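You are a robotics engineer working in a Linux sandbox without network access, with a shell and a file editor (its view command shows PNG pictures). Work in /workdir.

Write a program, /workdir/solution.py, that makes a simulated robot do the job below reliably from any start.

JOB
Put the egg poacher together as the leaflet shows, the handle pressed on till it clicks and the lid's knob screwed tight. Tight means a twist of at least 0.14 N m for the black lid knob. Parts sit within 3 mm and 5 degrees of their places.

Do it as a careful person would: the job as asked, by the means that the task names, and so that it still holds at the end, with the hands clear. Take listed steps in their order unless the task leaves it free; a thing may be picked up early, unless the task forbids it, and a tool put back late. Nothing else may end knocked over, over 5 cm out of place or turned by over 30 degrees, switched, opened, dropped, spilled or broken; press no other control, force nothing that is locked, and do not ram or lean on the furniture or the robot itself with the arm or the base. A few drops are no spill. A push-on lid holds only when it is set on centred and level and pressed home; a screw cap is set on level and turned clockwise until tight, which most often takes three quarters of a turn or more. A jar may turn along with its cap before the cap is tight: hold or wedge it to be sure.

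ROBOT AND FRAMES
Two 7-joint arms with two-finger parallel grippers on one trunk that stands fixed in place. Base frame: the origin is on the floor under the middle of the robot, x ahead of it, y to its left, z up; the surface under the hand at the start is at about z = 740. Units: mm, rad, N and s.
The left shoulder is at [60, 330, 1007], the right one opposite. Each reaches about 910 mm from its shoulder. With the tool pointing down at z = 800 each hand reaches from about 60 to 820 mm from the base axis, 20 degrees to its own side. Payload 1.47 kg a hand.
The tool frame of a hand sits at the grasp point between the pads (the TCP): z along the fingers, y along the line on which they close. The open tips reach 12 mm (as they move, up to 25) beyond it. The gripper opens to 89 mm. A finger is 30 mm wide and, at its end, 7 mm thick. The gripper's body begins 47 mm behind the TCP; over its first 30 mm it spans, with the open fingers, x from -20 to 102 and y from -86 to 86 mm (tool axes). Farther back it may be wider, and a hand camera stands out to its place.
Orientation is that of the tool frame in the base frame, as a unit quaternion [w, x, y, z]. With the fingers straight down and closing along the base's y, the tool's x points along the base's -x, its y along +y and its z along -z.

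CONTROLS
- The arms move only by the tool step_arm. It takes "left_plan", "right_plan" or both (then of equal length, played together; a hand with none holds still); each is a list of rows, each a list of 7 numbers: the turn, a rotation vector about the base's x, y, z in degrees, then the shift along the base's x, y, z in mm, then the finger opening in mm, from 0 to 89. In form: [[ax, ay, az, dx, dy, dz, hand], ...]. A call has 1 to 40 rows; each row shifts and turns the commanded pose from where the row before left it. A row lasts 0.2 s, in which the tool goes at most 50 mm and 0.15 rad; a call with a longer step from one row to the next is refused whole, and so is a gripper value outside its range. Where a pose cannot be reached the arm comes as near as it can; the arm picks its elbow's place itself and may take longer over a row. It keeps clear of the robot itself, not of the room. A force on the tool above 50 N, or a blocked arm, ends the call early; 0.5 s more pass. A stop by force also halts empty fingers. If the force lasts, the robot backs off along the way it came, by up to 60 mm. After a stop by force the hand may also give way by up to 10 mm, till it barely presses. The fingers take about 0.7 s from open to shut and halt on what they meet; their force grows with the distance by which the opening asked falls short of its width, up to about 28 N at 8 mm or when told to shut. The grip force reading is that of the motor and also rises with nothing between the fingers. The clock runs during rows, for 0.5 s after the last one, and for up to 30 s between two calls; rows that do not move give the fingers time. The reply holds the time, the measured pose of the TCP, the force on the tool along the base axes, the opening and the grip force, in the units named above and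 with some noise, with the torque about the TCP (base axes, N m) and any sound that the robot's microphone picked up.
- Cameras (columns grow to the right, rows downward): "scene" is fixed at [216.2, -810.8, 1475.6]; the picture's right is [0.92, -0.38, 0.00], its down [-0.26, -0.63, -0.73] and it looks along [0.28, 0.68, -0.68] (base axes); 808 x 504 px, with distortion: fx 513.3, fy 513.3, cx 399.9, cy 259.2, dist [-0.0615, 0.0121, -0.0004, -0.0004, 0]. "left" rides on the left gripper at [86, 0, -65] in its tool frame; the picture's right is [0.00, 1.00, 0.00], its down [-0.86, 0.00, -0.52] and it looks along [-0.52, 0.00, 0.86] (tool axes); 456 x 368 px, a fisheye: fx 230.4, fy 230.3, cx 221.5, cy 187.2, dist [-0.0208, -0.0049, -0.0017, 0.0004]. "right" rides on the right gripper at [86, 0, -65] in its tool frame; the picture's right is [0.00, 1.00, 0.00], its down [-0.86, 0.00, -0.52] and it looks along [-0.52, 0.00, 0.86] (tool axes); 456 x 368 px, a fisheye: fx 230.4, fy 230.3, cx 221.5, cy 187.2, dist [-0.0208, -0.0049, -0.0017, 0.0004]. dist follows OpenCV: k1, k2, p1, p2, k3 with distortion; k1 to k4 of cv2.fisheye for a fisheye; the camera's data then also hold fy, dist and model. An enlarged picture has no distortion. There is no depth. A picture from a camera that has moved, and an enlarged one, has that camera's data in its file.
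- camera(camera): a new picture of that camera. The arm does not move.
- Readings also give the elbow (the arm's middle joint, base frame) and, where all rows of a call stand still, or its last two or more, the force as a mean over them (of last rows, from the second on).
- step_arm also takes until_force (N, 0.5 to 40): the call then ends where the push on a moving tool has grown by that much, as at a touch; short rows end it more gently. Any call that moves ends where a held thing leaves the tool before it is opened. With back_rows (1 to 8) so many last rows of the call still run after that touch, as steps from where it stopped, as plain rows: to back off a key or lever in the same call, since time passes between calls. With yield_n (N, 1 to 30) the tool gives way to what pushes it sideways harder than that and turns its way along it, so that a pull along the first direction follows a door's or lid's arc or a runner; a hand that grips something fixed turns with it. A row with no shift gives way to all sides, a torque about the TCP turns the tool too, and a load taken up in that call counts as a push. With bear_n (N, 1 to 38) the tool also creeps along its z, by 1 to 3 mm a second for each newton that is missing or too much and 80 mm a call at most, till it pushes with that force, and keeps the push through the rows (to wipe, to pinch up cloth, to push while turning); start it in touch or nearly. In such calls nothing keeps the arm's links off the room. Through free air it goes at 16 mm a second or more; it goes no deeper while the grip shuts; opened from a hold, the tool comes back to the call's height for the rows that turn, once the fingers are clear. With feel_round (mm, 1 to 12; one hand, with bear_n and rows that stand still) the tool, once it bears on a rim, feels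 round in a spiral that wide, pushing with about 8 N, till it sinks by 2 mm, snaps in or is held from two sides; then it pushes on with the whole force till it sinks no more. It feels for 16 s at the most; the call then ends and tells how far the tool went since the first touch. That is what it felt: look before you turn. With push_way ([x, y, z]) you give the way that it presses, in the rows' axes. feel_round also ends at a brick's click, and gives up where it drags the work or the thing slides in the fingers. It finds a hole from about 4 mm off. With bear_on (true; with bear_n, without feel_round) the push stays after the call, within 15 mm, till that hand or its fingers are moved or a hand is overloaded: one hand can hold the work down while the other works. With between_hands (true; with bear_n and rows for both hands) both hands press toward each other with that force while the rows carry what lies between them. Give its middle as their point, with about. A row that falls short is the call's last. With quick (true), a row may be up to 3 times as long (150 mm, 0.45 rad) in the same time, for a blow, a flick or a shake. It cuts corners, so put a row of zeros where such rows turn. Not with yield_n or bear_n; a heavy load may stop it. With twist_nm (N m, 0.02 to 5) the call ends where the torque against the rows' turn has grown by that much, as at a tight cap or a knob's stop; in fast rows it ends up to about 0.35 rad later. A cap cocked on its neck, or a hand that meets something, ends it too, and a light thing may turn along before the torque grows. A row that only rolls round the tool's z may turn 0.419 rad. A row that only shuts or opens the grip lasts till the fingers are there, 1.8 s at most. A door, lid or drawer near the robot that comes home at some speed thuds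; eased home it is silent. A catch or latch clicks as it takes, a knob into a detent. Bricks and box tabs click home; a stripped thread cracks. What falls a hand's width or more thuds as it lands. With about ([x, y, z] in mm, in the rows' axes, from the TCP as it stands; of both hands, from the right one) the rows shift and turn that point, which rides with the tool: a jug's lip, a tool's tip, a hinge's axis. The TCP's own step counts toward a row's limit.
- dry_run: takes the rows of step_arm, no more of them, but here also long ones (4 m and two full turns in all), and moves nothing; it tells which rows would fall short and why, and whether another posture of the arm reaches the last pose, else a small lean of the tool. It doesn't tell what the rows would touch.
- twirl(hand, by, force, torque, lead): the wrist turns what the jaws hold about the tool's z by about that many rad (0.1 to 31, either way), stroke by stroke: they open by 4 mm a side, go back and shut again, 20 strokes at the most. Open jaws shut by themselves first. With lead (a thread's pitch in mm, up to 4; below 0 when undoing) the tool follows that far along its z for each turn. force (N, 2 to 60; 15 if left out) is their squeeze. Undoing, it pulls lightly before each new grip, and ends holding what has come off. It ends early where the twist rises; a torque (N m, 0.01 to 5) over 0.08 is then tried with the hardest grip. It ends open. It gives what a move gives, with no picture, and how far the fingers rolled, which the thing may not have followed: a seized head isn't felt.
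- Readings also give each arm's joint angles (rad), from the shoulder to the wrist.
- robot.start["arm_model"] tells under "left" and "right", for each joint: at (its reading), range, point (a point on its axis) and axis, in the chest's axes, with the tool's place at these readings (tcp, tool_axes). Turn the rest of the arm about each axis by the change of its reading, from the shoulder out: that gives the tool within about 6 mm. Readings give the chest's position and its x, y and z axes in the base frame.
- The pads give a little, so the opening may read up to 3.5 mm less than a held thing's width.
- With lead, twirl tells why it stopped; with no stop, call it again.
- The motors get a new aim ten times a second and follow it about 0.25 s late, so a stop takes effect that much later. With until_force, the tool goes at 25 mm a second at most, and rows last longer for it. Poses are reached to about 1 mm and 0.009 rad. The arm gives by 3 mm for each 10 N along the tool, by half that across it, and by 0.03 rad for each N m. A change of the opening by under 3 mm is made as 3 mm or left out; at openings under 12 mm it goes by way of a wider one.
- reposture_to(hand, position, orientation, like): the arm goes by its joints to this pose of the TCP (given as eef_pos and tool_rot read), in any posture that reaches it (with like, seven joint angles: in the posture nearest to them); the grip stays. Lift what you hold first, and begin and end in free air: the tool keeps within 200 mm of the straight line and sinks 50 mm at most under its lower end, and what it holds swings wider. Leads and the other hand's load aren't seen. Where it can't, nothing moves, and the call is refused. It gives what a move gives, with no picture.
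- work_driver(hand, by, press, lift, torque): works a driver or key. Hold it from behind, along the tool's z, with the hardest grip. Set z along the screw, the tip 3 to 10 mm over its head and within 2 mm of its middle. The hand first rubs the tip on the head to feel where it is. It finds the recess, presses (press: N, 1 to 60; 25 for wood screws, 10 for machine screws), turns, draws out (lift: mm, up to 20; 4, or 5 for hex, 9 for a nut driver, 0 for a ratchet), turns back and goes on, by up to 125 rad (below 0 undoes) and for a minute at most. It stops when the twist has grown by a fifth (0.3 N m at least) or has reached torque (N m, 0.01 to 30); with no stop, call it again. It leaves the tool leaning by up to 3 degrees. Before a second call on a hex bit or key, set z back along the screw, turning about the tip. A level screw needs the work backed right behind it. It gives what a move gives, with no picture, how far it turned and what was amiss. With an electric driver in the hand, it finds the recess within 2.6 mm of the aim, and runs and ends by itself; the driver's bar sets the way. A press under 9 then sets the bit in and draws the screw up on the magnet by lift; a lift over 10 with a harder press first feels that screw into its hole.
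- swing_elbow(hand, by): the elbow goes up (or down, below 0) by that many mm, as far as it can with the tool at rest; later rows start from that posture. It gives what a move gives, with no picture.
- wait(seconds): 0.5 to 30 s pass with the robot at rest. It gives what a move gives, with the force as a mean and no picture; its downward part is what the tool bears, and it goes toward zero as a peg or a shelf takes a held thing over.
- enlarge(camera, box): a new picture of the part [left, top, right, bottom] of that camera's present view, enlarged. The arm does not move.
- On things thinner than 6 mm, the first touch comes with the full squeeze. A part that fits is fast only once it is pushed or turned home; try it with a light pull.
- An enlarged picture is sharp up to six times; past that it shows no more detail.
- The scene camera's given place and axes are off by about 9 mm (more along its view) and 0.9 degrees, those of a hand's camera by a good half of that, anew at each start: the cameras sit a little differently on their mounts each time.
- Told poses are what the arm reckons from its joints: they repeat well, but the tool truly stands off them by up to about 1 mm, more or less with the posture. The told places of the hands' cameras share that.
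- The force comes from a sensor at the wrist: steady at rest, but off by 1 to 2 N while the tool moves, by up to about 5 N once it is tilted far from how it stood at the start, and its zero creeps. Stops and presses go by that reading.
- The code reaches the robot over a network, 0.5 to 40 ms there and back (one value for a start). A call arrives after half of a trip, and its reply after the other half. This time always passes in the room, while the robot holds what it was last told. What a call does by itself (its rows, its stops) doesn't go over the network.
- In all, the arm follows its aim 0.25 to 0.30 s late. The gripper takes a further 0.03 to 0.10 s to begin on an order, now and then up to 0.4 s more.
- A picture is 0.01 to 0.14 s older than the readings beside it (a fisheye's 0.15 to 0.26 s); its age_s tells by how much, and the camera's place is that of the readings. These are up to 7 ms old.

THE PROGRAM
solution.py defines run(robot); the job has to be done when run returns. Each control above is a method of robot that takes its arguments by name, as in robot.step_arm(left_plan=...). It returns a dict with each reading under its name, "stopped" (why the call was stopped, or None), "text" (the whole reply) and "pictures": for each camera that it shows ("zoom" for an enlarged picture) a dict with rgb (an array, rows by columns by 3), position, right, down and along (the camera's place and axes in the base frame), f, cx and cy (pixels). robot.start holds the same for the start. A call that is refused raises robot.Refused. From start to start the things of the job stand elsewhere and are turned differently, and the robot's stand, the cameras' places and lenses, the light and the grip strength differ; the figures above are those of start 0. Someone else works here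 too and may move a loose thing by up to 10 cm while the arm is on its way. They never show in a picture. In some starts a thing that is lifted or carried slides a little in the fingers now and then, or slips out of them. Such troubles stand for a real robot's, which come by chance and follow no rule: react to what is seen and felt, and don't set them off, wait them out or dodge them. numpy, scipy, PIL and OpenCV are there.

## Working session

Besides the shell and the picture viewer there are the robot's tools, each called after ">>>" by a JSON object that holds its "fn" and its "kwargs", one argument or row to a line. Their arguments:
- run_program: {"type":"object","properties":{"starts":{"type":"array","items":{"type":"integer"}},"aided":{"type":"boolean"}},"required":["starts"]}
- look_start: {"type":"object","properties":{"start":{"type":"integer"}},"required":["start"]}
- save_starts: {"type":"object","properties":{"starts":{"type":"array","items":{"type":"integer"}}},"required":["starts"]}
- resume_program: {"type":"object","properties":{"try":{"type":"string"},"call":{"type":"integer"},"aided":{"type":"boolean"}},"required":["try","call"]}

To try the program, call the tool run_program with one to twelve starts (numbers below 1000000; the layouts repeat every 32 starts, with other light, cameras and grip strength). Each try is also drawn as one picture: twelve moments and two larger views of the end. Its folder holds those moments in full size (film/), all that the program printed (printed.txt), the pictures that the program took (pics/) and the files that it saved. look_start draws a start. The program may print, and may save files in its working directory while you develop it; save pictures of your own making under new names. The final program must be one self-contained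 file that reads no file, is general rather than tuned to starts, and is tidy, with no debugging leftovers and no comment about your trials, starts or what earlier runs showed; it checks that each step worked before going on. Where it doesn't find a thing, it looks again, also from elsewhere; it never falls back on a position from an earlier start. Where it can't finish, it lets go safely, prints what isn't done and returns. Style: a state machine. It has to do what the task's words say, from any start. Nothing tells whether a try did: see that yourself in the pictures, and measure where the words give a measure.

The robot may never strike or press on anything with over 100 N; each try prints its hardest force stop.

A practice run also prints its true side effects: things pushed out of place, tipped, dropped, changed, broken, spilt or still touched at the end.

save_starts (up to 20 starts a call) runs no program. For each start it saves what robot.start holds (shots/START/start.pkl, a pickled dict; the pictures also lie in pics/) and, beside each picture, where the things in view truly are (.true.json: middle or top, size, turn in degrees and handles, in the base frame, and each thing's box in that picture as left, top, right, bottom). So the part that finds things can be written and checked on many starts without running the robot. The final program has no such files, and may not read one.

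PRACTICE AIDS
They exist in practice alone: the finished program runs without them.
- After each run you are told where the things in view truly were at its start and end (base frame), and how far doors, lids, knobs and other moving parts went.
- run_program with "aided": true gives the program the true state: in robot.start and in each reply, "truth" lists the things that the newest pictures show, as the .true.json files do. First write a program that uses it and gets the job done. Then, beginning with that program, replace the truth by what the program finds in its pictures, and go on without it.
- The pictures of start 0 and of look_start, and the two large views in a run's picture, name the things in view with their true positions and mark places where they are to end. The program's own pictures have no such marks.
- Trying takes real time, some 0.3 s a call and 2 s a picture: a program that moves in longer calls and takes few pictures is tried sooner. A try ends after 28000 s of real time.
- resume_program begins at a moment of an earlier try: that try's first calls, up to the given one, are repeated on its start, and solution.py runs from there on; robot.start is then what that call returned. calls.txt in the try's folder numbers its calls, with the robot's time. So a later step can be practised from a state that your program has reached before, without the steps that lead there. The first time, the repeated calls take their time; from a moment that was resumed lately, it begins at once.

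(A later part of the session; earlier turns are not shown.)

```bash
cd /workdir; cat src/f_eyes.py src/g_plan.py
```

```text
# --------------------------------------------------------------------------------- seeing

GOOD_FIT = 0.45
SLIDES = ((7, 0, 11, 0, 0, 0), (4, 0, 3, 0, 14, 0), (3, 0, 3, 0, 0, 14))    # ranges in the tool frame


def on_steel(solids):
    """The solids as they show against the pan, where there is no green behind them."""
    return [replace(solid, edge="any") if solid.edge in ("steel", "hole") else solid for solid in solids]


def accept(part, fit, least=GOOD_FIT):
    if fit.quality < least:
        raise Trouble(f"the {part.kind.name} is not where it was expected")
    part.pose = fit.pose


def fit_cup(view, pose, reach):
    pose = fit_standing([view], CUP, pose, reach, solids=CUP.solids[:-1]).pose
    return fit_standing([view], CUP, find_tab(view, pose), 0)


class Eyes:
    """Finds and measures things with the hands' cameras.

    Each arm has small errors of its own, so the hand that will act is the one that measures.
    """

    def __init__(self, scene, hands, motion):
        self.scene, self.hands, self.motion = scene, hands, motion
        self.wide_views = []
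        self.surveys = 0

    # The whole table.

    def survey(self):
        """Looks over the table with both hands, from other places each time."""
        dx, dy, dz = ((0, 0, 0), (-50, 30, -40), (20, -40, -30))[self.surveys % 3]
        self.surveys += 1
        self.wide_views = []
        for hand in self.hands:
            for x, y, z, twist in ((540, 330, 1080, -90), (620, 380, 1040, 0),
                                   (620, 100, 1040, 0), (510, 210, 1080, 75)):
                self.motion.travel(hand, hand.within_reach(hand.join(
                    [x + dx, (y + dy) * hand.side, z + dz, 0, 0, 0, twist * hand.side])))
                self.wide_views.append(hand.look())
        self.map_table()

    def map_table(self):
        scene, table = self.scene, TableMap(self.wide_views)
        scene.corners = table.corners
        leaflet = table.find_leaflet()
        if leaflet is not None:
            scene.leaflet = leaflet
        pose = table.find(PAN)
        if pose is None:
            raise Trouble("the pan is not found")
        scene.pan = Part(PAN, pose)
        for part in scene.assembly()[1:]:
            table.erase(part.points, 10)
        poses = [(kind, table.find(kind)) for kind in PARTS for _ in range(scene.missing(kind))]
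        scene.loose = [Part(kind, pose) for kind, pose in poses if pose is not None]

    def search_pan(self, kind):
        """Looks in the pan for parts of a kind that are neither on the table nor known to be seated."""
        scene, hand = self.scene, self.nearest_hand(self.scene.pan)
        self.measure_pan(hand)
        for seat in scene.seats(kind)[:kind.count]:
            if len(scene.of(kind)) < scene.missing(kind):
                part = Part(kind, seat)
                with suppress(Trouble):
                    self.measure_seated(hand, part)
                    scene.loose.append(part)

    def calibrate(self, hand):
        """Learns how the camera sits, by looking at one large part from all round."""
        def poses(part):
            for twist, spot in ((135, (10, -25, 170)), (45, (40, 40, 180)), (0, (100, 0, 250)),
                                (-45, (30, -40, 170)), (-135, (10, 25, 170))):
                facing = bearing(part.middle - hand.shoulder) + twist * hand.side
                above = (*part.pose[:2, 3], TABLE_Z + (50 if part.kind is PAN else 0))
                yield hand.within_reach(tool_pose(above, facing) @ pose_of(-np.array(spot)))

        def effort(part):
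            distance = np.linalg.norm((part.middle - hand.shoulder)[:2])
            return abs(distance - 480) + (150 if part.kind is PAN else 0)

        part = min(self.scene.of(LID) + self.scene.of(RACK) + [self.scene.pan], key=effort)
        views = []
        for pose in poses(part):
            self.motion.travel(hand, pose)
            views.append(hand.look(part.points, 18))
        if calibrate(views, part.kind, part.pose) < 0.25:
            hand.camera.mount = np.eye(4)
            raise Trouble(f"the {part.kind.name} is not where it was expected")
        hand.camera.calibrated = True

    # Single parts.

    def nearest_hand(self, part):
        return min(self.hands, key=lambda hand: np.linalg.norm(part.middle - hand.shoulder))

    def look_down_on(self, hand, part, margin):
        """A picture of the part from straight above, or as nearly so as the hand can manage."""
        middle, size = part.middle, np.ptp(part.points, axis=0).max() / 2 + margin
        options = []
        for facing, pitch, extra in product(range(0, 360, 30), (0, 15, 30), (0, 30, 70)):
            distance = min(60 + 1.5 * size, 260) + extra
            slant = max(pitch, np.degrees(np.arctan(size / distance)) - 12)
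            ray = pose_of(turn=(0, -slant, 0))[:3, 2]
            tool = tool_pose(middle, facing, pitch) @ pose_of(-EYE_IN_TOOL - distance * ray)
            turn = abs(hand.twist(tool) - hand.twist(hand.pose))
            askew = (slant - pitch) * (part.kind is CUP)
            options.append((hand.strain(tool) + turn / 150 + pitch / 30 + extra / 30 + askew, tool))
        tool = cheapest(options, lambda tool: 0 if self.motion.room(hand, tool) > 20 else np.inf)[1]
        if tool is None:
            raise Trouble(f"the {hand.name} hand can't get over the {part.kind.name}")
        self.motion.travel(hand, tool)
        return hand.look(part.points, margin)

    def inspect(self, hand, part):
        """Measures a part that is known only roughly."""
        view = self.look_down_on(hand, part, 15)
        if part.kind is CUP:
            fit = fit_cup(view, part.pose, 15)
        else:
            poses = [part.pose]
            if part.kind is HANDLE:
                poses.append(part.pose @ upright(2 * HANDLE_MIDDLE, yaw=180))
            fits = [fit_standing([view], part.kind, pose, 14, 6) for pose in poses]
            fit = max(fits, key=lambda fit: fit.quality)
        accept(part, fit)

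    def confirm(self, hand, part):
        """Measures the part again from just above it."""
        solids = part.kind.solids if part.on_table else on_steel(part.kind.solids)
        turn = {CUP: 1, HANDLE: 3, RACK: 3}.get(part.kind, 0)
        accept(part, fit_outline([hand.look(part.points, 8)], solids, part.pose,
                                 (6, 6, 0, 0, 0, 0), (8, 8, 0.3, 0, 0, turn)))

    def pan_solids(self):
        """What shows of the pan: its rim, and its bracket or the handle on that."""
        if self.scene.missing(HANDLE):
            return PAN.solids
        return PAN.solids[:1] + [solid.moved(SEATS[HANDLE][0], 0) for solid in HANDLE.solids]

    def measure_pan(self, hand):
        pan, solids = self.scene.pan, self.pan_solids()
        view = self.look_down_on(hand, Part(replace(PAN, solids=solids), pan.pose), 15)
        accept(pan, fit_standing([view], PAN, pan.pose, 12, 4, solids))

    def confirm_pan(self, hand):
        """Measures the pan again from just above it, past the part in the fingers."""
        pan, view = self.scene.pan, hand.look()
        if hand.load:
            view.hide(hand.load.points, 1.5)
        accept(pan, fit_outline([view], self.pan_solids(), pan.pose, (5, 5, 0, 0, 0, 0), (5, 5, 0.3, 0, 0, 0.3)))

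    def measure_lug(self, views):
        pan = self.scene.pan
        accept(pan, fit_outline(views, PAN.solids, pan.pose, (3, 3, 0, 0, 0, 0),
                                (5, 5, 0.3, 0, 0, 0.5), upright(LUG_RADIUS, 0, LUG_TOP)))

    def measure_load(self, hand):
        """Finds how the part lies in the fingers. It has slid if that fits the picture clearly better."""
        part = hand.load
        part.pose = hand.pose @ hand.held
        view = hand.look(part.points, 12)
        solids = part.kind.solids if part.gap([self.scene.pan]) > -20 else on_steel(part.kind.solids)
        pads = inverse(hand.held) @ pose_of((0, 0, 15))
        spin = {CUP: 1, RACK: 1, HANDLE: 0.2}.get(part.kind, 0)
        kept = fit_outline([view], solids, part.pose, (2, 0, 0, 0, 0, 0), (3, 0.5, 1, 0.5, 2, 1.5 * spin), pads)
        slid = max((fit_outline([view], solids, part.pose, ranges, (8, 0.5, 8, 0.5, 8, 8 * spin), pads)
                    for ranges in SLIDES if spin == 1 or not ranges[5]), key=lambda fit: fit.quality)
        accept(part, slid if slid.quality > kept.quality + 0.05 else kept, 0.35)
        hand.held = inverse(hand.pose) @ part.pose

    def measure_seated(self, hand, part):
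        """Measures a part that lies in or on the pan."""
        view = self.look_down_on(hand, part, 15)
        if part.kind is CUP:
            accept(part, fit_cup(view, part.pose, 5))
        elif part.kind is RACK:
            accept(self.scene.pan, fit_standing([view], PAN, self.scene.pan.pose, 5, 0, self.pan_solids()))
            accept(part, fit_standing([view], RACK, part.pose, 5, 45, on_steel(RACK.solids[1:])))
        else:
            accept(part, fit_standing([view], part.kind, part.pose, 12, 0, part.kind.solids[:1]))


# ------------------------------------------------------------------------------- planning

def cheapest(options, extra):
    """The best of (cost, option) pairs, where extra(option) adds a cost that is slow to find."""
    best = np.inf, None
    for cost, option in sorted(options, key=lambda pair: pair[0]):
        if cost >= best[0]:
            break
        best = min(best, (cost + extra(option), option), key=lambda pair: pair[0])
    return best


@dataclass(eq=False)
class Grip:
    """A way to hold a part."""
    hand: Hand
    kind: Kind
    facing: float
    pitch: float
    along: float = 0    # from the part's origin
    skew: float = 0     # by which the closing fingers turn the part

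    def __post_init__(self):
        kind, (c, s) = self.kind, heading(self.pitch)
        past = kind.grip_z - kind.tip_z
        height = max(kind.grip_z, kind.floor_z + past * c + 15 * abs(s))
        self.tool = (tool_pose((self.along, 0, height), self.facing, self.pitch)
                     @ pose_of((0, 0, past - fingertip(kind.width))))
        self.turn = upright(self.along, yaw=self.skew) @ upright(-self.along)
        self.opening = min(89, round(kind.opening + 0.9 * abs(self.skew)))

    def taking(self, pose):
        """The tool's pose for taking a part at this pose."""
        return pose @ self.turn @ self.tool


class Planner:
    """Chooses hands, grips and places that the arms reach with ease and that leave room."""

    def __init__(self, scene, hands):
        self.scene, self.hands = scene, hands

    def strain(self, hand, tool):
        return (hand.strain(tool) + hand.strain(shifted(tool, z=45))) / 2

    def crowding(self, tool, opening, obstacles):
        points = gripper_points(opening)
        placed = apply(tool, points)
        room = min(self.scene.clearance(placed, obstacles), placed[points[:, 2] < -30, 2].min() - TABLE_Z - 10)
        return max(0, 14 - room) / 2 if room > 2 else np.inf

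    def taking_costs(self, part, grips):
        options = []
        for grip in grips:
            tool = grip.taking(part.pose)
            cost = self.strain(grip.hand, tool)
            if cost < np.inf:
                cost += self.crowding(tool, grip.opening, self.scene.obstacles(part))
                turn = abs(grip.hand.twist(tool) - grip.hand.twist(grip.hand.pose))
                options.append((cost + abs(grip.pitch) / 10 + abs(grip.skew) / 4 + turn / 400, grip))
        return [(cost, grip) for cost, grip in options if cost < np.inf]

    def direct(self, part):
        """The cost, and the grip and seat, for taking a part to the pan in one go."""
        kind = part.kind
        facings = (0, 180) if kind in (CUP, HANDLE) else range(0, 360, 20)
        grips = [Grip(hand, kind, facing, pitch)
                 for hand, facing, pitch in product(self.hands, facings, kind.pitches)]
        options = []
        for (cost, grip), seat in product(self.taking_costs(part, grips), self.scene.seats(kind)):
            hand, tool = grip.hand, seat @ grip.tool
            turn = abs(hand.twist(tool) - hand.twist(grip.taking(part.pose)))
            tab_hard_to_see = kind is CUP and grip.facing == 0
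            cost += self.strain(hand, tool) + abs(grip.pitch) / 8 + turn / 400 + tab_hard_to_see
            options.append((cost, (grip, seat)))
        return cheapest(options, lambda way: self.crowding(
            way[1] @ way[0].tool, way[0].opening, self.scene.others(part)))

    def free_places(self, part):
        """Poses on the bare table for the part, those that suit both arms first."""
        scene = self.scene
        others = scene.others(part) + scene.assembly() + [scene.handle_room()]
        spots = sorted(product(range(310, 700, 30), range(-480, 481, 30)),
                       key=lambda spot: np.hypot(spot[0] - 440, 0.6 * spot[1]))
        centre = upright(-HANDLE_MIDDLE if part.kind is HANDLE else 0)
        for spot in spots:
            trials = [Part(part.kind, upright(*spot, TABLE_Z, yaw) @ centre) for yaw in range(0, 360, 30)]
            poses = [trial.pose for trial in trials if trial.gap(others) > 30
                     and scene.inside_table(trial.points).min() > 25 and scene.clearance(trial.points) > 25]
            if poses:
                yield poses

    def relay(self, part):
        """The cost, and the grip and place, for moving a part to where it is easy to take."""
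        kind = part.kind
        pitches = [pitch for pitch in (0, 10, -10, 20, -20, 30, 40, 50) if kind is not LID or pitch <= 20]
        holds = (product((0, 180), pitches, (0, 45, 90, 135), (0, 15, -15, 30, -30)) if kind is HANDLE
                 else product(range(0, 360, 15), pitches))
        grips = [Grip(hand, kind, *hold) for hold in holds for hand in self.hands]
        takes = sorted(self.taking_costs(part, grips), key=lambda pair: pair[0])[:8]
        return self.best_place(part, takes)

    def best_place(self, part, takes):
        """The cost, and the grip and place, for setting a part down with one of these grips."""
        obstacles = self.scene.others(part) + self.scene.assembly()

        def afterwards(way):
            grip, pose = way
            cost = self.crowding(pose @ grip.tool, grip.opening, obstacles)
            if cost < np.inf:
                was, part.pose = part.pose, pose
                cost += np.clip(self.direct(part)[0] - 3, 0, 50)
                part.pose = was
            return cost

        best = np.inf, None
        for rank, poses in zip(range(40), self.free_places(part)):
            if not takes or best[0] < takes[0][0] + 0.5 + rank / 10:
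                break
            options = [(cost + self.strain(grip.hand, pose @ grip.tool)
                        + abs(grip.hand.twist(pose @ grip.tool)) / 400, (grip, pose))
                       for cost, grip in takes for pose in poses]
            options = sorted([option for option in options if option[0] < best[0]], key=lambda pair: pair[0])
            best = min(best, cheapest(options[:4], afterwards), key=lambda pair: pair[0])
        return best

    def escape(self, part):
        """The shortest level shift that takes the part from under what overhangs it."""
        scene = self.scene
        if part.on_table:
            for distance in range(0, 130, 5):
                trials = [Part(part.kind, shifted(part.pose, *distance * heading(way)))
                          for way in range(0, 360, 20)]
                best = max(trials, key=lambda trial: min(trial.gap(scene.assembly()),
                                                         trial.gap(scene.others(part)) + 6))
                if best.gap(scene.assembly()) > 4:
                    return best.pose[:3, 3] - part.pose[:3, 3]
        return np.zeros(3)

    def press_poses(self):
        """Two hands with their poses: one holds the pan down, one presses on the handle's head."""
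        pan = self.scene.pan.pose

        def options(hand, spots):
            for (rank, spot), facing, pitch in product(enumerate(spots), range(0, 360, 30), (0, 12, -12)):
                tool = (tool_pose(apply(pan, spot), yaw_of(pan) + facing, pitch)
                        @ pose_of((15 * np.sign(pitch), 0, -fingertip(0))))
                cost = self.strain(hand, tool) + abs(pitch) / 5 + abs(hand.twist(tool)) / 300 + 0.7 * bool(rank)
                if cost < np.inf:
                    yield cost + self.crowding(tool, 0, self.scene.loose), hand, tool

        def nearness(pair):
            first, second = (apply(tool, gripper_points(0)[::2]) for _, tool in pair)
            distance = np.linalg.norm(first[:, None] - second, axis=2).min()
            return max(0, 110 - distance) / 10 if distance > 40 else np.inf

        floor = [(-55, 0, PAN_FLOOR), (-35, 40, PAN_FLOOR), (-35, -40, PAN_FLOOR)]
        head = [(LUG_RADIUS, 0, BRACKET_TOP + HANDLE_TOP)]
        pairs = [(hold[0] + press[0], (hold[1:], press[1:]))
                 for holder, presser in (self.hands, self.hands[::-1])
                 for hold, press in product(options(holder, floor), options(presser, head))]
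        pair = cheapest(pairs, nearness)[1]
        if pair is None:
            raise Trouble("the hands can't both reach the pan")
        return pair
```

```bash
cd /workdir; cat src/h_job.py
```

```text
# ------------------------------------------------------------------------------- handling

EASY = 7        # a plan that costs more than this is replaced by a relay, if there is one


def search_pattern(step, rings):
    """Offsets on a grid, from the middle outward."""
    grid = [np.array(cell) * step for cell in product(range(-rings, rings + 1), repeat=2)]
    return sorted((cell for cell in grid if np.hypot(*cell) < (rings + 0.3) * step), key=np.linalg.norm)


class Handling:
    """Takes parts, carries them and puts them down."""

    def __init__(self, scene, motion, eyes, planner):
        self.scene, self.motion, self.eyes, self.planner = scene, motion, eyes, planner

    def take(self, part, grip):
        hand, kind = grip.hand, part.kind
        hover = max(part.top + 14, LOWEST_TRAVEL) - part.pose[2, 3] - kind.tip_z
        hand.grip(grip.opening)
        self.motion.travel(hand, shifted(grip.taking(part.pose), z=hover))
        self.eyes.confirm(hand, part)
        tool = grip.taking(part.pose)
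        hand.move(shifted(tool, z=hover))
        if hand.lower(tool):
            raise Trouble(f"the fingers met something beside the {kind.name}")
        hand.grip(0)
        if not kind.width - 6 < hand.opening < kind.width + 4:
            raise Trouble(f"the fingers did not get hold of the {kind.name}")
        hand.load, hand.held = part, inverse(hand.pose) @ part.pose @ grip.turn
        hand.held[1, 3] = inverse(grip.tool)[1, 3]
        escape = self.planner.escape(part)
        if escape.any():
            hand.rise(2)
            if hand.follow(hand.path([shifted(hand.pose, *escape)], 4), until_force=5):
                raise Trouble(f"the {kind.name} is stuck")
        hand.move(hand.within_reach(shifted(hand.pose, z=max(30, LOWEST_TRAVEL - part.pose[2, 3]))), speed=15)
        self.eyes.measure_load(hand)

    def carry(self, hand, goal, height):
        """Brings the load over its goal."""
        self.motion.travel(hand, hand.within_reach(shifted(goal, z=height) @ inverse(hand.held)))

    def lower_load(self, hand, goal):
        """Lowers the load by touch. Gives the height over its goal at which it came to rest."""
        tool = goal @ inverse(hand.held)
        hand.move(shifted(tool, z=hand.pose[2, 3] - tool[2, 3]))
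        if not hand.lower(tool, beyond=8):
            raise Trouble(f"there is nothing under the {hand.load.kind.name}")
        return (hand.pose @ hand.held)[2, 3] - goal[2, 3]

    def let_go(self, hand, pose):
        part = hand.load
        hand.rise(0.5)
        hand.grip(min(84, part.kind.opening))
        hand.load, part.pose = None, pose
        hand.rise(max(15, part.top + 15 - self.motion.body(hand, hand.pose)[:, 2].min()))

    def set_down(self, hand, place):
        self.carry(hand, place, LOWEST_TRAVEL - TABLE_Z)
        with suppress(Trouble):
            self.eyes.measure_load(hand)
        if self.lower_load(hand, place) > 15:
            raise Trouble(f"something is under the {hand.load.kind.name}")
        self.let_go(hand, place)

    def relay(self, part, way):
        grip, place = way
        self.take(part, grip)
        self.set_down(grip.hand, place)

    def empty(self, hand):
        """Frees the hand after a step has gone wrong. What it still holds goes on the table."""
        part = hand.load
        if part:
            hand.rise(20)
        if part and hand.opening > part.kind.width - 8:
            grip = Grip(hand, part.kind, 0, 0)
            grip.tool = inverse(hand.held)
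            way = self.planner.best_place(part, [(0, grip)])[1]
            if way is None:
                raise Trouble(f"there is no free place for the {part.kind.name}")
            self.set_down(hand, way[1])
        hand.load = None
        if hand.asked_opening == 0:
            hand.grip(min(89, round(hand.opening) + 15))

    def fetch(self, part):
        """Takes a part for seating, after a relay if need be. Gives the hand and the seat in the pan's frame."""
        planner, eyes = self.planner, self.eyes
        if part.on_table:
            eyes.inspect(eyes.nearest_hand(part), part)
        cost, way = planner.direct(part)
        if cost > EASY:
            relay_cost, relay = planner.relay(part)
            if relay_cost < cost:
                self.relay(part, relay)
                eyes.inspect(relay[0].hand, part)
                cost, way = planner.direct(part)
        if way is None:
            raise Trouble(f"the {part.kind.name} is out of reach")
        grip, seat = way
        in_pan = inverse(self.scene.pan.pose) @ seat
        if part.on_table:
            eyes.measure_pan(grip.hand)
        self.take(part, grip)
        return grip.hand, in_pan

    def lay_in(self, part):
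        """Lays the rack, a cup or the lid in the pan. A cup drops the last bit, once the fingers touch the rack."""
        pan = self.scene.pan
        hand, in_pan = self.fetch(part)
        for _ in range(3):
            self.carry(hand, pan.pose @ in_pan, PAN_RIM + 18 - in_pan[2, 3])
            self.eyes.measure_load(hand)
            self.eyes.confirm_pan(hand)
            if self.lower_load(hand, pan.pose @ in_pan) < (8.5 if part.kind is CUP else 3):
                return self.let_go(hand, pan.pose @ in_pan)
        raise Trouble(f"the {part.kind.name} does not come to rest at its place")

    def turn_cup(self, cup, angle):
        """Turns a cup in its hole, with the fingertips pressed lightly on its flange."""
        angle = np.clip(1.2 * angle, -40, 40)

        def turned(tool, by):
            return cup.pose @ upright(yaw=by) @ inverse(cup.pose) @ tool

        options = []
        for hand, facing, pitch in product(self.motion.hands, (0, 180), CUP.pitches):
            touch = tool_pose((0, 0, CUP_FLANGE + abs(pitch) / 4), facing, pitch) @ pose_of((0, 0, -fingertip(60)))
            strain = hand.strain(cup.pose @ touch) + hand.strain(turned(cup.pose @ touch, angle))
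            options.append((strain + abs(pitch) / 2, hand, touch))
        cost, hand, touch = min(options, key=lambda option: option[0])
        if cost == np.inf:
            raise Trouble("the cup is out of reach")
        hand.grip(60)
        self.motion.travel(hand, shifted(cup.pose @ touch, z=35))
        self.eyes.confirm(hand, cup)
        tool = cup.pose @ touch
        hand.move(shifted(tool, z=35))
        if not hand.lower(tool, beyond=4) or hand.pose[2, 3] > tool[2, 3] + 5:
            raise Trouble("the fingers did not get down on the cup's flange")
        hand.follow([turned(shifted(hand.pose, z=-1.2), by) for by in np.linspace(0, angle, 7)])
        hand.rise(35)

    def slip_over(self, hand, goal, peg, step):
        """Feels for the spot at which the load sinks over a peg that stands this high above its goal."""
        for offset in search_pattern(step, 3):
            tool = goal @ upright(*offset) @ inverse(hand.held)
            hand.settle(shifted(tool, z=peg + 3))
            hand.lower(tool, beyond=3, force=3)
            if (hand.pose @ hand.held)[2, 3] < goal[2, 3] + peg - 4:
                return
            hand.rise(3)
        raise Trouble(f"the {hand.load.kind.name} does not go on")

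    def stroke(self, hand, spot, angle, step, push):
        """Grips the knob and turns it clockwise. Gives the angle turned, and whether it got tight."""
        start = hand.join([*spot, 0, 0, 0, angle / 2])
        hand.move(shifted(hand.pose, z=spot[2] - hand.pose[2, 3]), start)
        hand.settle(start)
        hand.grip(0)
        if abs(hand.opening - KNOB.width) > 5:
            raise Trouble("the fingers did not get hold of the knob")
        tight = hand.play([[0, 0, -step, 0, 0, 0]] * (angle // step), bear_n=push, twist_nm=TIGHT)
        turned = angle / 2 - hand.twist(hand.pose)
        hand.grip(52)
        return turned, tight


# ------------------------------------------------------------------------------------ job

TIGHT = 0.24            # N m
LEAST_TURN = 720        # a knob that stops sooner is cocked on its stud
MOST_STEPS, MOST_TROUBLES = 90, 10


class State(Enum):
    SURVEY = auto()
    CALIBRATE = auto()
    MAKE_ROOM = auto()
    HOOK_HANDLE = auto()
    PRESS_HANDLE = auto()
    SEAT_RACK = auto()
    SEAT_CUP = auto()
    SEAT_LID = auto()
    CHECK_SEAT = auto()
    SET_KNOB = auto()
    SCREW_KNOB = auto()
    RECOVER = auto()
    DONE = auto()


class Job:
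    """The state machine. Each state does one step, checks it and names the next state."""

    def __init__(self, robot):
        readings = dict(robot.start)
        self.failures = (Trouble, robot.Refused)
        self.hands = [Hand(robot, name, readings) for name in ("left", "right")]
        self.scene = Scene()
        self.motion = Motion(self.scene, self.hands)
        self.planner = Planner(self.scene, self.hands)
        self.eyes = Eyes(self.scene, self.hands, self.motion)
        self.handling = Handling(self.scene, self.motion, self.eyes, self.planner)
        self.knob_turn = 0
        self.knob_tight = False

    def run(self):
        state, troubles = State.SURVEY, 0
        for _ in range(MOST_STEPS):
            try:
                state = getattr(self, state.name.lower())()
            except self.failures as trouble:
                print(f"{state.name}: {trouble}")
                state, troubles = State.RECOVER, troubles + 1
            if state is State.DONE or troubles > MOST_TROUBLES:
                break
        self.withdraw()
        undone = [words for _, words in self.still_to_do()]
        print("Not done: " + "; ".join(undone) if undone else "The egg poacher is put together.")

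    def still_to_do(self):
        missing = self.scene.missing
        clicked = not missing(HANDLE) and any(hand.heard_snap for hand in self.hands)
        return [(state, words) for state, words, due in (
            (State.HOOK_HANDLE, "the handle is not on its lug", missing(HANDLE)),
            (State.PRESS_HANDLE, "the handle has not clicked", not clicked),
            (State.SEAT_RACK, "the rack is not in", missing(RACK)),
            (State.SEAT_CUP, f"{missing(CUP)} of the cups are not in", missing(CUP)),
            (State.SEAT_LID, "the lid is not on", missing(LID)),
            (State.SET_KNOB, "the knob is not on", missing(KNOB)),
            (State.SCREW_KNOB, "the knob is not tight", not self.knob_tight)) if due]

    def next_step(self):
        if not all(hand.camera.calibrated for hand in self.hands):
            return State.CALIBRATE
        if self.scene.missing(HANDLE) and self.in_the_way():
            return State.MAKE_ROOM
        if self.scene.unchecked():
            return State.CHECK_SEAT
        return next((state for state, _ in self.still_to_do()), State.DONE)

    def in_the_way(self):
        """The parts that would lie under the handle once it is on."""
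        return [part for part in self.scene.loose
                if part.kind is not HANDLE and part.gap([self.scene.handle_room()]) < 10]

    def choose(self, kind):
        parts = self.scene.of(kind)
        if not parts:
            raise Trouble(f"no {kind.name} is found")
        return min(parts, key=lambda part: part.middle[0])

    # The states.

    def survey(self):
        self.eyes.survey()
        kind = {State.SEAT_RACK: RACK, State.SEAT_CUP: CUP, State.SEAT_LID: LID}.get(self.next_step())
        if kind and len(self.scene.of(kind)) < self.scene.missing(kind):
            self.eyes.search_pan(kind)
        return self.next_step()

    def calibrate(self):
        for hand in self.hands[::-1]:
            if not hand.camera.calibrated:
                self.eyes.calibrate(hand)
        self.eyes.map_table()
        return self.next_step()

    def make_room(self):
        part = self.in_the_way()[0]
        self.eyes.inspect(self.eyes.nearest_hand(part), part)
        way = self.planner.relay(part)[1]
        if way is None:
            raise Trouble(f"the {part.kind.name} can't be moved out of the handle's way")
        self.handling.relay(part, way)
        return self.next_step()

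    def hook_handle(self):
        handle, pan = self.choose(HANDLE), self.scene.pan
        hand, in_pan = self.handling.fetch(handle)
        views = []
        for side in (-50, 50):
            self.handling.carry(hand, pan.pose @ in_pan @ upright(y=side), 35)
            views.append(hand.look(apply(pan.pose, PAN.solids[1].points), 6))
        self.eyes.measure_lug(views)
        self.handling.carry(hand, pan.pose @ in_pan, 35)
        self.eyes.measure_load(hand)
        self.handling.slip_over(hand, pan.pose @ in_pan, LUG_TOP - BRACKET_TOP, 0.5)
        self.handling.let_go(hand, pan.pose @ in_pan)
        self.scene.seat(handle)
        return self.next_step()

    def press_handle(self):
        """One hand holds the pan down by its floor while the other presses on the handle's head."""
        self.eyes.measure_pan(self.eyes.nearest_hand(self.scene.handle_room()))
        (holder, hold), (presser, press) = self.planner.press_poses()
        for hand in self.hands:
            hand.grip(0)
        self.motion.travel(holder, shifted(hold, z=PAN_RIM + 25))
        if not holder.lower(hold, beyond=5) or holder.pose[2, 3] > hold[2, 3] + 4:
            raise Trouble("the pan's floor is not where it was expected")
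        holder.play([[0] * 6] * 4, bear_n=20, bear_on=True, push_way=[0, 0, -1])
        self.motion.cross(presser, shifted(press, z=25))
        if not presser.lower(press, beyond=4):
            raise Trouble("the handle is not on the lug")
        for push in (34, 38):
            if not presser.heard_snap:
                presser.play([[0] * 6] * 8, bear_n=push, push_way=[0, 0, -1])
        presser.rise(40)
        self.motion.park(presser)
        holder.rise(PAN_RIM + 25)
        if not presser.heard_snap:
            raise Trouble("the handle did not click")
        return self.next_step()

    def seat_rack(self):
        self.handling.lay_in(self.choose(RACK))
        return State.CHECK_SEAT

    def seat_cup(self):
        self.handling.lay_in(self.choose(CUP))
        return State.CHECK_SEAT

    def seat_lid(self):
        self.handling.lay_in(self.choose(LID))
        return State.CHECK_SEAT

    def check_seat(self):
        """Looks at a part that lies in the pan. A cup is turned right; rack and lid are laid in anew."""
        part = self.scene.unchecked()[0]
        self.eyes.measure_seated(self.nearest_now(part), part)
        seat = self.scene.nearest_seat(part)
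        distance, angle = apart(part.pose, seat)[0], wrap(yaw_of(seat) - yaw_of(part.pose))
        if part.kind is CUP and distance > 6:
            raise Trouble("the cup is not in its hole")
        if part.kind is CUP and abs(angle) > 2.5:
            self.handling.turn_cup(part, angle)
        elif part.kind is RACK and (distance > 1.8 or abs(angle) > 1.8) or part.kind is LID and distance > 4:
            self.handling.lay_in(part)
        else:
            self.scene.seat(part)
        return self.next_step()

    def set_knob(self):
        knob = self.choose(KNOB)
        hand, in_pan = self.handling.fetch(knob)
        lid, seat = self.scene.mounted(LID), self.scene.pan.pose @ in_pan
        seat[:2, 3] = lid.pose[:2, 3]
        views = []
        for turn in (-30, 30):
            self.handling.carry(hand, seat @ upright(yaw=turn), 45)
            views.append(hand.look(apply(lid.pose, LID.solids[1].points), 12))
        accept(lid, fit_outline(views, on_steel(LID.solids[1:]), lid.pose, (5, 5, 0, 0, 0, 0), (5, 5, 0.3, 0, 0, 0)))
        seat[:2, 3] = lid.pose[:2, 3]
        self.handling.carry(hand, seat, 30)
        self.eyes.measure_load(hand)
        self.handling.slip_over(hand, seat, STUD_TOP - LID_BOSS, 0.8)
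        self.handling.let_go(hand, seat)
        self.scene.seat(knob)
        return self.next_step()

    def screw_knob(self):
        """Runs the knob in with a light push, then tightens it with a push that keeps the lid from turning."""
        knob, lid = self.scene.mounted(KNOB), self.scene.mounted(LID)
        hand = self.nearest_now(knob)
        height = (knob.pose @ Grip(hand, KNOB, 0, 0).tool)[2, 3] + 1
        hand.grip(KNOB.opening)
        self.motion.travel(hand, hand.join([*lid.pose[:2, 3], height + 35, 0, 0, 0, 90]))
        self.eyes.confirm(hand, lid)
        spot = np.array([*lid.pose[:2, 3], height])
        if hand.lower(hand.join([*spot, 0, 0, 0, 90])):
            raise Trouble("the fingers met something beside the knob")
        stops = 0
        for _ in range(16):
            running_in = self.knob_turn < 850 and not stops
            turned, stopped = self.handling.stroke(hand, spot, *((300, 12, 6) if running_in else (120, 5, 14)))
            self.knob_turn += turned
            stops = stops + 1 if stopped and (not stops or turned < 45) else int(stopped)
            if stops == 2:
                break
        hand.rise(40)
        if stops < 2 or self.knob_turn < LEAST_TURN:
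            raise Trouble("the knob does not run home")
        self.knob_tight = True
        return self.next_step()

    def recover(self):
        for hand in self.hands:
            self.handling.empty(hand)
        return State.SURVEY

    def nearest_now(self, part):
        return min(self.hands, key=lambda hand: np.linalg.norm(hand.pose[:3, 3] - part.middle))

    def withdraw(self):
        """Leaves both hands empty and clear."""
        for hand in self.hands:
            with suppress(*self.failures):
                self.handling.empty(hand)
            with suppress(*self.failures):
                if hand.load:
                    hand.lower(shifted(hand.pose, z=TABLE_Z - hand.pose[2, 3]))
                    self.handling.let_go(hand, hand.pose @ hand.held)
        for hand in self.hands:
            with suppress(*self.failures):
                self.motion.park(hand)


def run(robot):
    Job(robot).run()
```

```bash
cd /workdir; ls dev; cat dev/suffix.py dev/build.sh dev/ed.py dev/load.py dev/fits.py; ls runs | tail -30
```

```text
build.sh
cal1.py
cal2.py
cal3.py
cal4.py
cmd.py
e1.py
ed.py
fits.py
geo.py
joints.py
layouts.py
load.py
mont.py
op.py
suffix.py
surveys.py
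t_below.py
t_cal.py
t_false.py
t_load.py
t_map.py
t_pan.py
tr.py
xlib.py


# ======================= development only: recorder =======================
import pickle as _pickle, traceback as _tb, time as _time, sys as _sys, builtins as _bi
np.set_printoptions(precision=2, suppress=True, linewidth=200)
_run = run
_NOTES = open('notes.txt', 'w'); _FITS = []
def _short(a):
    if isinstance(a, tuple) and a and isinstance(a[0], Grip):
        g, p = a; return f'{g.hand.name} f{g.facing} p{g.pitch} a{g.along} s{g.skew} -> {p[:2,3].round()} yaw {yaw_of(p):.0f}'
    return a
def note(*a): _bi.print(f'[{len(REC.log)-1}]', *map(_short, a), file=_NOTES, flush=True)
def print(*a): _bi.print(f'[{len(REC.log)-1}]', *a); note('!!', *a)
_KEY = {'pan':'poaching pan','lid':'poacher lid','rack':'rack','handle':'handle','cup':'poaching cup','knob':'knob'}
def _truth_error(kind, pose):
    T = next((r['truth'] for _, _, r in REC.log[::-1] if r.get('pictures') and r.get('truth')), None)
    T = [t for t in T or [] if _KEY[kind.name] in t['name'] and not (kind is LID and 'knob' in t['name'])]
    if not T: return ''
    c = apply(pose, [{'pan':23.4,'handle':68.7}.get(kind.name,0),0,{'pan':32,'handle':9,'rack':16,'cup':21.6,'lid':26.7,'knob':14}[kind.name]])
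    t = min(T, key=lambda t: np.linalg.norm(t['centre'] - c))
    return f"err {(c - t['centre']).round(1)}" + (f" yaw {wrap(yaw_of(pose) - t['yaw'], kind.symmetry):.1f}" if kind.symmetry else '') + (f" tilt {t['tilt']}/{tilt_of(pose):.0f}" if t['tilt'] or tilt_of(pose) > 1.5 else '')
_fit_outline = fit_outline
def fit_outline(views, solids, pose, *a, **k):
    fit = _fit_outline(views, solids, pose, *a, **k); fit.info = (views, solids, pose); return fit
_accept = accept
def accept(part, fit, *a):
    views, solids, pose = fit.info; who = _sys._getframe(1).f_code.co_name
    d = inverse(pose) @ fit.pose
    note(f'  fit#{len(_FITS)} {who} {part.kind.name} q {fit.quality:.2f} n {fit.visible} moved {d[:3,3].round(1)} {turn_between(np.eye(4), d).round(1)}', _truth_error(part.kind, fit.pose))
    _FITS.append(dict(who=who, kind=part.kind.name, calls=[v.call for v in views], mount=views[0].camera.mount.copy(), solids=[vars(s) for s in solids], start=pose, pose=fit.pose, q=fit.quality))
    return _accept(part, fit, *a)
def _after(cls, name, f):
    g = getattr(cls, name)
    def h(self, *a, **k):
        r = g(self, *a, **k); f(self, r, *a, **k); return r
    setattr(cls, name, h)
def _from(name): return _sys._getframe(3).f_code.co_name == name
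_after(Planner, 'direct', lambda s, r, p: _from('fetch') and note(f'{p.kind.name} direct {r[0]:.1f}', r[1]))
_after(Planner, 'relay', lambda s, r, p: note(f'{p.kind.name} relay {r[0]:.1f}', r[1]))
_after(Planner, 'press_poses', lambda s, r: note('press', [(h.name, round(h.twist(t)), round(tilt_of(t))) for h, t in r]))
_after(Handling, 'lower_load', lambda s, r, h, g: note(f'put at {r:.1f}'))
_after(Hand, 'lower', lambda s, r, g, **k: (_from('slip_over') or _from('turn_cup') or _from('press_handle')) and note('touch', r, (s.pose[:3, 3] - g[:3, 3]).round(1)))
_after(Hand, 'play', lambda s, r, rows, **k: 'bear_n' in k and note('bear', k['bear_n'], r, 'F', s.read('contact_force'), 'T', s.read('ft_torque'), 'z', round(s.pose[2, 3] - TABLE_Z, 1), 'tw', round(s.twist(s.pose))))
_after(Scene, 'nearest_seat', lambda s, r, p: note(p.kind.name, 'off by', np.round(apart(p.pose, r), 1)))
_view = Hand.view
def _v(self, picture):
    v = _view(self, picture); v.call = len(REC.log) - 1; return v
Hand.view = _v
_calibrate = calibrate
def calibrate(views, kind, pose):
    r = _calibrate(views, kind, pose); m = views[0].camera.mount
    note('calibrated on', kind.name, round(r, 2), m[:3,3].round(2), turn_between(np.eye(4), m).round(2)); return r
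_map = Eyes.map_table
def _m(self):
    _map(self); s = self.scene
    note('map', s.corners.round().astype(int).tolist(), 'leaflet', None if s.leaflet is None else (s.leaflet[:2,3].round(), round(yaw_of(s.leaflet))), [(p.kind.name, *p.pose[:2,3].round().astype(int).tolist()) for p in [s.pan] + s.loose])
Eyes.map_table = _m
for _s in State:
    if hasattr(Job, _s.name.lower()):
        def _wrap(f, name):
            def g(self): note('==', name); return f(self)
            return g
        setattr(Job, _s.name.lower(), _wrap(getattr(Job, _s.name.lower()), _s.name))
class _Rec:
    def __init__(s, robot):
        s._r = robot; s.start = robot.start; s.Refused = robot.Refused; s.log = [('start', {}, s._strip(robot.start))]
    def _strip(s, reply):
        d = dict(reply)
        if d.get('pictures'):
            d['pictures'] = {k: {**v, 'rgb': cv2.imencode('.png', np.ascontiguousarray(v['rgb']))[1]} for k, v in d['pictures'].items()}
        return d
    def __getattr__(s, name):
        def call(**k):
            try: r = getattr(s._r, name)(**k)
            except s._r.Refused as e:
                s.log.append((name, k, {'refused': str(e)})); raise
            s.log.append((name, k, s._strip(r)))
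            if r.get('stopped') and 'asked' not in r['stopped']: note('   stop', r['stopped'])
            if r.get('heard'): note('   heard', r['heard'])
            for key in r:
                if ('reach' in key or 'short' in key) and name != 'swing_elbow': note('   ', key, r[key])
            return r
        return call
def run(robot):
    global REC
    REC = _Rec(robot); t0 = _time.process_time()
    try: _run(REC)
    except Exception: _tb.print_exc(limit=-3); _tb.print_exc(file=_NOTES)
    finally:
        print('end; cpu', round(_time.process_time() - t0)); _pickle.dump(REC.log, open('log.pkl', 'wb')); _pickle.dump(_FITS, open('fits.pkl', 'wb')); _NOTES.close()
#!/bin/bash
# build.sh [extra files...]: solution.py = src + dev recorder + extras;  build.sh final: src only
cd /workdir
if [ "$1" = final ]; then cat src/*.py > solution.py; else cat src/*.py dev/suffix.py "$@" > solution.py; fi
python3 -m py_compile solution.py && wc -l solution.py
def edit(path, *pairs):
    path='/workdir/'+path; s=open(path).read()
    for a,b in zip(pairs[::2],pairs[1::2]):
        assert s.count(a)==1, (s.count(a), a)
        s=s.replace(a,b)
    open(path,'w').write(s)
def between(path, start, end, new):
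    path='/workdir/'+path; s=open(path).read()
    assert s.count(start)==1, (s.count(start), start)
    i=s.index(start); j=s.index(end,i+1) if end else len(s)
    open(path,'w').write(s[:i]+new+s[j:])
import glob,types,sys
def load(upto='z'):
    src=''.join(open(f).read() for f in sorted(glob.glob('/workdir/src/*.py')) if f.split('/')[-1][0]<=upto)
    open('/tmp/core_mod.py','w').write(src); sys.path.insert(0,'/tmp')
    import importlib, core_mod; return importlib.reload(core_mod)
import pickle,cv2,numpy as np
def readlog(run):
    log=pickle.load(open(f'/workdir/runs/{run}/log.pkl','rb'))
    for _,_,r in log:
        for p in (r.get('pictures') or {}).values(): p['rgb']=cv2.imdecode(p['rgb'],1)
    return log
def views(C,log,cams=None):
    """list of (call, hand, View, truth)"""
    from scipy.spatial.transform import Rotation
    cams=cams or {h:C.Camera() for h in('left','right')}; out=[]; rd=None
    for i,(name,k,r) in enumerate(log):
        if 'left_eef_pos' in r: rd=r
        for key,p in (r.get('pictures') or {}).items():
            h=k.get('camera',key)
            if h=='scene': continue
            q=rd[h+'_tool_rot']; T=C.pose_of(rd[h+'_eef_pos']); T[:3,:3]=Rotation.from_quat([*q[1:],q[0]]).as_matrix()
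            v=C.View(p,cams[h],T,rd[h+'_opening']); v.rgb=p['rgb']; v.call=i; v.hand=h; v.truth=r.get('truth'); out.append(v)
    return out
def tile(ims,cols,path='/tmp/m.png',scale=1):
    ims=[cv2.resize(i,None,fx=scale,fy=scale,interpolation=cv2.INTER_AREA) if scale!=1 else i for i in ims]
    h=max(i.shape[0] for i in ims); w=max(i.shape[1] for i in ims); M=np.zeros((h*-(-len(ims)//cols),w*cols,3),np.uint8)
    for k,i in enumerate(ims): M[k//cols*h:k//cols*h+i.shape[0],k%cols*w:k%cols*w+i.shape[1]]=i
    cv2.imwrite(path,M)
def mapimg(M,z=10): return (np.dstack([M.layer(z),M.layer(z,1),M.layer(z)])[::-1,::-1]*255).astype(np.uint8)
def draw(C,v,items=(),reach=.8,label=''):
    im=(255*(v.rgb[...,::-1]/255)**.75).astype(np.uint8).copy()
    cs=cv2.findContours(v.clear,cv2.RETR_LIST,cv2.CHAIN_APPROX_NONE)[0]; cv2.drawContours(im,cs,-1,(255,128,0),1)
    for solids,pose in items:
        e=C.Edges(v,solids,pose,reach); off,found=e.peaks(); ok=found&(abs(off)<.35+.8/e.scale)
        for p,o in zip(e.pixels,ok): cv2.circle(im,(int(round(p[0]*8)),int(round(p[1]*8))),8,(0,255,255) if o else (0,0,255),-1,cv2.LINE_AA,3)
    im=im[::-1,::-1].copy(); cv2.putText(im,f'{v.call} {v.hand} {label}',(3,14),0,.5,(255,255,0),1); return im
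"""fits.py RUN:i,j,k [RUN:..] [-c cols] [-s scale] : overlays of recorded fits -> /tmp/m.png"""
from load import *
import sys
C=load()
def getfits(run):
    log=readlog(run); F=pickle.load(open(f'/workdir/runs/{run}/fits.pkl','rb')); return log,F
def view_of(log,call,mount):
    from scipy.spatial.transform import Rotation
    name,k,r=log[call]; h=k['camera']; rd=next(x[2] for x in log[call::-1] if 'left_eef_pos' in x[2])
    cam=C.Camera(); cam.mount=mount; cam.calibrated=True
    H=C.Hand(None,h,rd); H.camera=cam; p=list(r['pictures'].values())[0]
    v=H.view(p); v.rgb=p['rgb']; v.call=call; v.hand=h; v.truth=r.get('truth'); return v
def unpack(log,f): return [view_of(log,c,f['mount']) for c in f['calls']],[C.Solid(**s) for s in f['solids']]
if __name__=='__main__':
    a=sys.argv[1:]; cols=4; scale=1; raw=False
    if '-c' in a: i=a.index('-c'); cols=int(a[i+1]); del a[i:i+2]
    if '-s' in a: i=a.index('-s'); scale=float(a[i+1]); del a[i:i+2]
    if '-r' in a: a.remove('-r'); raw=True
    ims=[]
    for spec in a:
        run,ids=spec.split(':'); log,F=getfits(run)
        for i in ids.split(','):
            f=F[int(i)]; vs,solids=unpack(log,f)
            ims+=[draw(C,v,[] if raw else [(solids,f['pose'])],label=f"{run[4:]} #{i} {f['who']} {f['q']:.2f}") for v in vs]
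    tile(ims,cols,scale=scale)
017_start1
017_start10
017_start11
017_start12
017_start13
017_start14
017_start2
017_start4
017_start5
017_start7
017_start8
017_start9
018_start1
018_start5
019_start0
019_start2
019_start3
019_start4
019_start6
019_start7
019_start8
019_start9
020_start10
020_start11
020_start12
020_start13
020_start14
020_start15
020_start2
020_start4
```

```bash
cd /workdir/runs; for r in 020_start14 020_start13 019_start0 019_start3; do echo == $r; grep -n -A14 "== SET_KNOB" $r/notes.txt | head -40; done; cat ../dev/t_load.py
```

```text
== 020_start14
112:[298] == SET_KNOB
113-[300]   fit#58 inspect knob q 1.00 n 95 moved [-1.4 -3.3 -0.2] [0. 0. 0.] err [-0.4 -1.3 -0.2]
114-[300] knob direct 0.2 right f60 p0 a0 s0 -> [582.  68.] yaw -18
115-[305]   fit#59 measure_pan pan q 0.74 n 374 moved [-2.7  4.7 -0.1] [ 0.   0.  -0.4] err [ 2.7  3.3 -0.9] yaw -1.0
116-[308]   fit#60 confirm knob q 0.98 n 111 moved [1.6 3.4 0. ] [0. 0. 0.] err [ 1.1  2.  -0.1]
117-[313]   fit#61 measure_load knob q 1.00 n 76 moved [-0.1 -0.   0.2] [-0.1  0.1  0. ] err [1.6 1.9 0.1]
118-[317]   fit#62 set_knob lid q 0.62 n 156 moved [ 0.1 -2.2  0. ] [0. 0. 0.] err [1.  1.2 0.1]
119-[319]   fit#63 measure_load knob q 0.99 n 75 moved [0.  0.  0.2] [-0.1  0.   0. ] err [2.  1.7 0.7]
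120-[324] touch True [-0.  -0.1  4.8]
121-[327] == SCREW_KNOB
122-[330]   fit#64 confirm lid q 0.44 n 204 moved [-1.  -3.   0.1] [0. 0. 0.] err [0.7 0.8 0.2]
123-[330] !! SCREW_KNOB: the lid is not where it was expected
124-[330] == RECOVER
125-[330] == SURVEY
126-[355] map [[192, -582], [192, 718], [1045, 718], [1045, -582]] leaflet (array([802., 150.]), 6) [('pan', 582, 68)]
== 020_start13
142:[393] == SET_KNOB
143-[397]   fit#71 inspect knob q 1.00 n 95 moved [-1.5 -1.8 -0.2] [0. 0. 0.] err [-1.   0.2 -0.2]
144-[397] knob direct 1.2 right f0 p0 a0 s0 -> [641.  16.] yaw 40
145-[400]   fit#72 measure_pan pan q 0.69 n 378 moved [-0.   0.2 -0.3] [0.  0.  0.2] err [ 0.6 -0.4 -1.7] yaw 0.0
146-[404]   fit#73 confirm knob q 0.97 n 112 moved [-0.2 -0.7  0. ] [0. 0. 0.] err [-1.2 -0.5 -0.2]
147-[409]   fit#74 measure_load knob q 1.00 n 78 moved [ 0.1 -0.   0.3] [-0.   0.2  0. ] err [-0.3 -0.2  0.4]
148-[414]   fit#75 set_knob lid q 0.53 n 156 moved [-0.5 -1.6  0. ] [ 0.  0. -0.] err [-0.6 -0.9 -0.3]
149-[416]   fit#76 measure_load knob q 1.00 n 76 moved [0.5 0.5 0. ] [ 0.1 -0.   0. ] err [-0.8 -0.6  0.4]
150-[421] touch True [-0.5 -0.3  4.9]
151-[424] == SCREW_KNOB
152-[427]   fit#77 confirm lid q 0.44 n 203 moved [-1.  -3.1  0.1] [ 0.  0. -0.] err [-0.6 -1.2 -0.2]
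153-[427] !! SCREW_KNOB: the lid is not where it was expected
154-[427] == RECOVER
155-[427] == SURVEY
156-[452] !! SURVEY: the pan is not found
== 019_start0
== 019_start3
from fits import *
import glob
np.set_printoptions(precision=1,suppress=True,linewidth=200)
KEY={'pan':'poaching pan','lid':'poacher lid','rack':'rack','handle':'handle','cup':'poaching cup','knob':'knob'}
def terr(kind,pose,T):
    T=[t for t in T if KEY[kind.name] in t['name'] and not (kind is C.LID and 'knob' in t['name'])]
    c=C.apply(pose,[{'pan':23.4,'handle':68.7}.get(kind.name,0),0,{'pan':32,'handle':9,'rack':16,'cup':21.4,'lid':26.7,'knob':14}[kind.name]])
    t=min(T,key=lambda t:np.linalg.norm(t['centre']-c))
    return np.array([*(c-t['centre']),C.wrap(C.yaw_of(pose)-t['yaw'],kind.symmetry) if kind.symmetry else 0,C.tilt_of(pose)-t['tilt']])
KINDS={k.name:k for k in (C.PAN,*C.PARTS)}
if __name__=='__main__':
  for run in sys.argv[1:]:
    log,F=getfits(run)
    for i,f in enumerate(F):
        if f['who']!='measure_load': continue
        kind=KINDS[f['kind']]; (v,),solids=unpack(log,f)
        held=C.inverse(v.tool)@f['start']; pivot=C.inverse(held)@C.pose_of((0,0,15))
        far=(C.inverse(f['start'])@v.tool)[0,0]<0
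        turn=12 if kind is C.RACK or kind is C.CUP and far else 0
        sp=turn or .3*bool(kind.symmetry)
        A=C.fit_outline([v],solids,f['start'],(3,0,0,0,0,turn),(3,.5,1,.5,2,sp),pivot)
        B=[C.fit_outline([v],solids,f['start'],r,(8,.5,8,.5,8,sp),pivot) for r in ((7,0,11,0,0,0),(4,0,3,0,14,0))]
        e=[terr(kind,x.pose,v.truth) for x in [A]+B]
        if max(b.quality for b in B)>A.quality+.06 or A.quality<.55 or abs(e[0]).max()>2.4:
            print(run[4:],i,kind.name,'far' if far else 'near',*[f'{x.quality:.2f} {ee}' for x,ee in zip([A]+B,e)])
```

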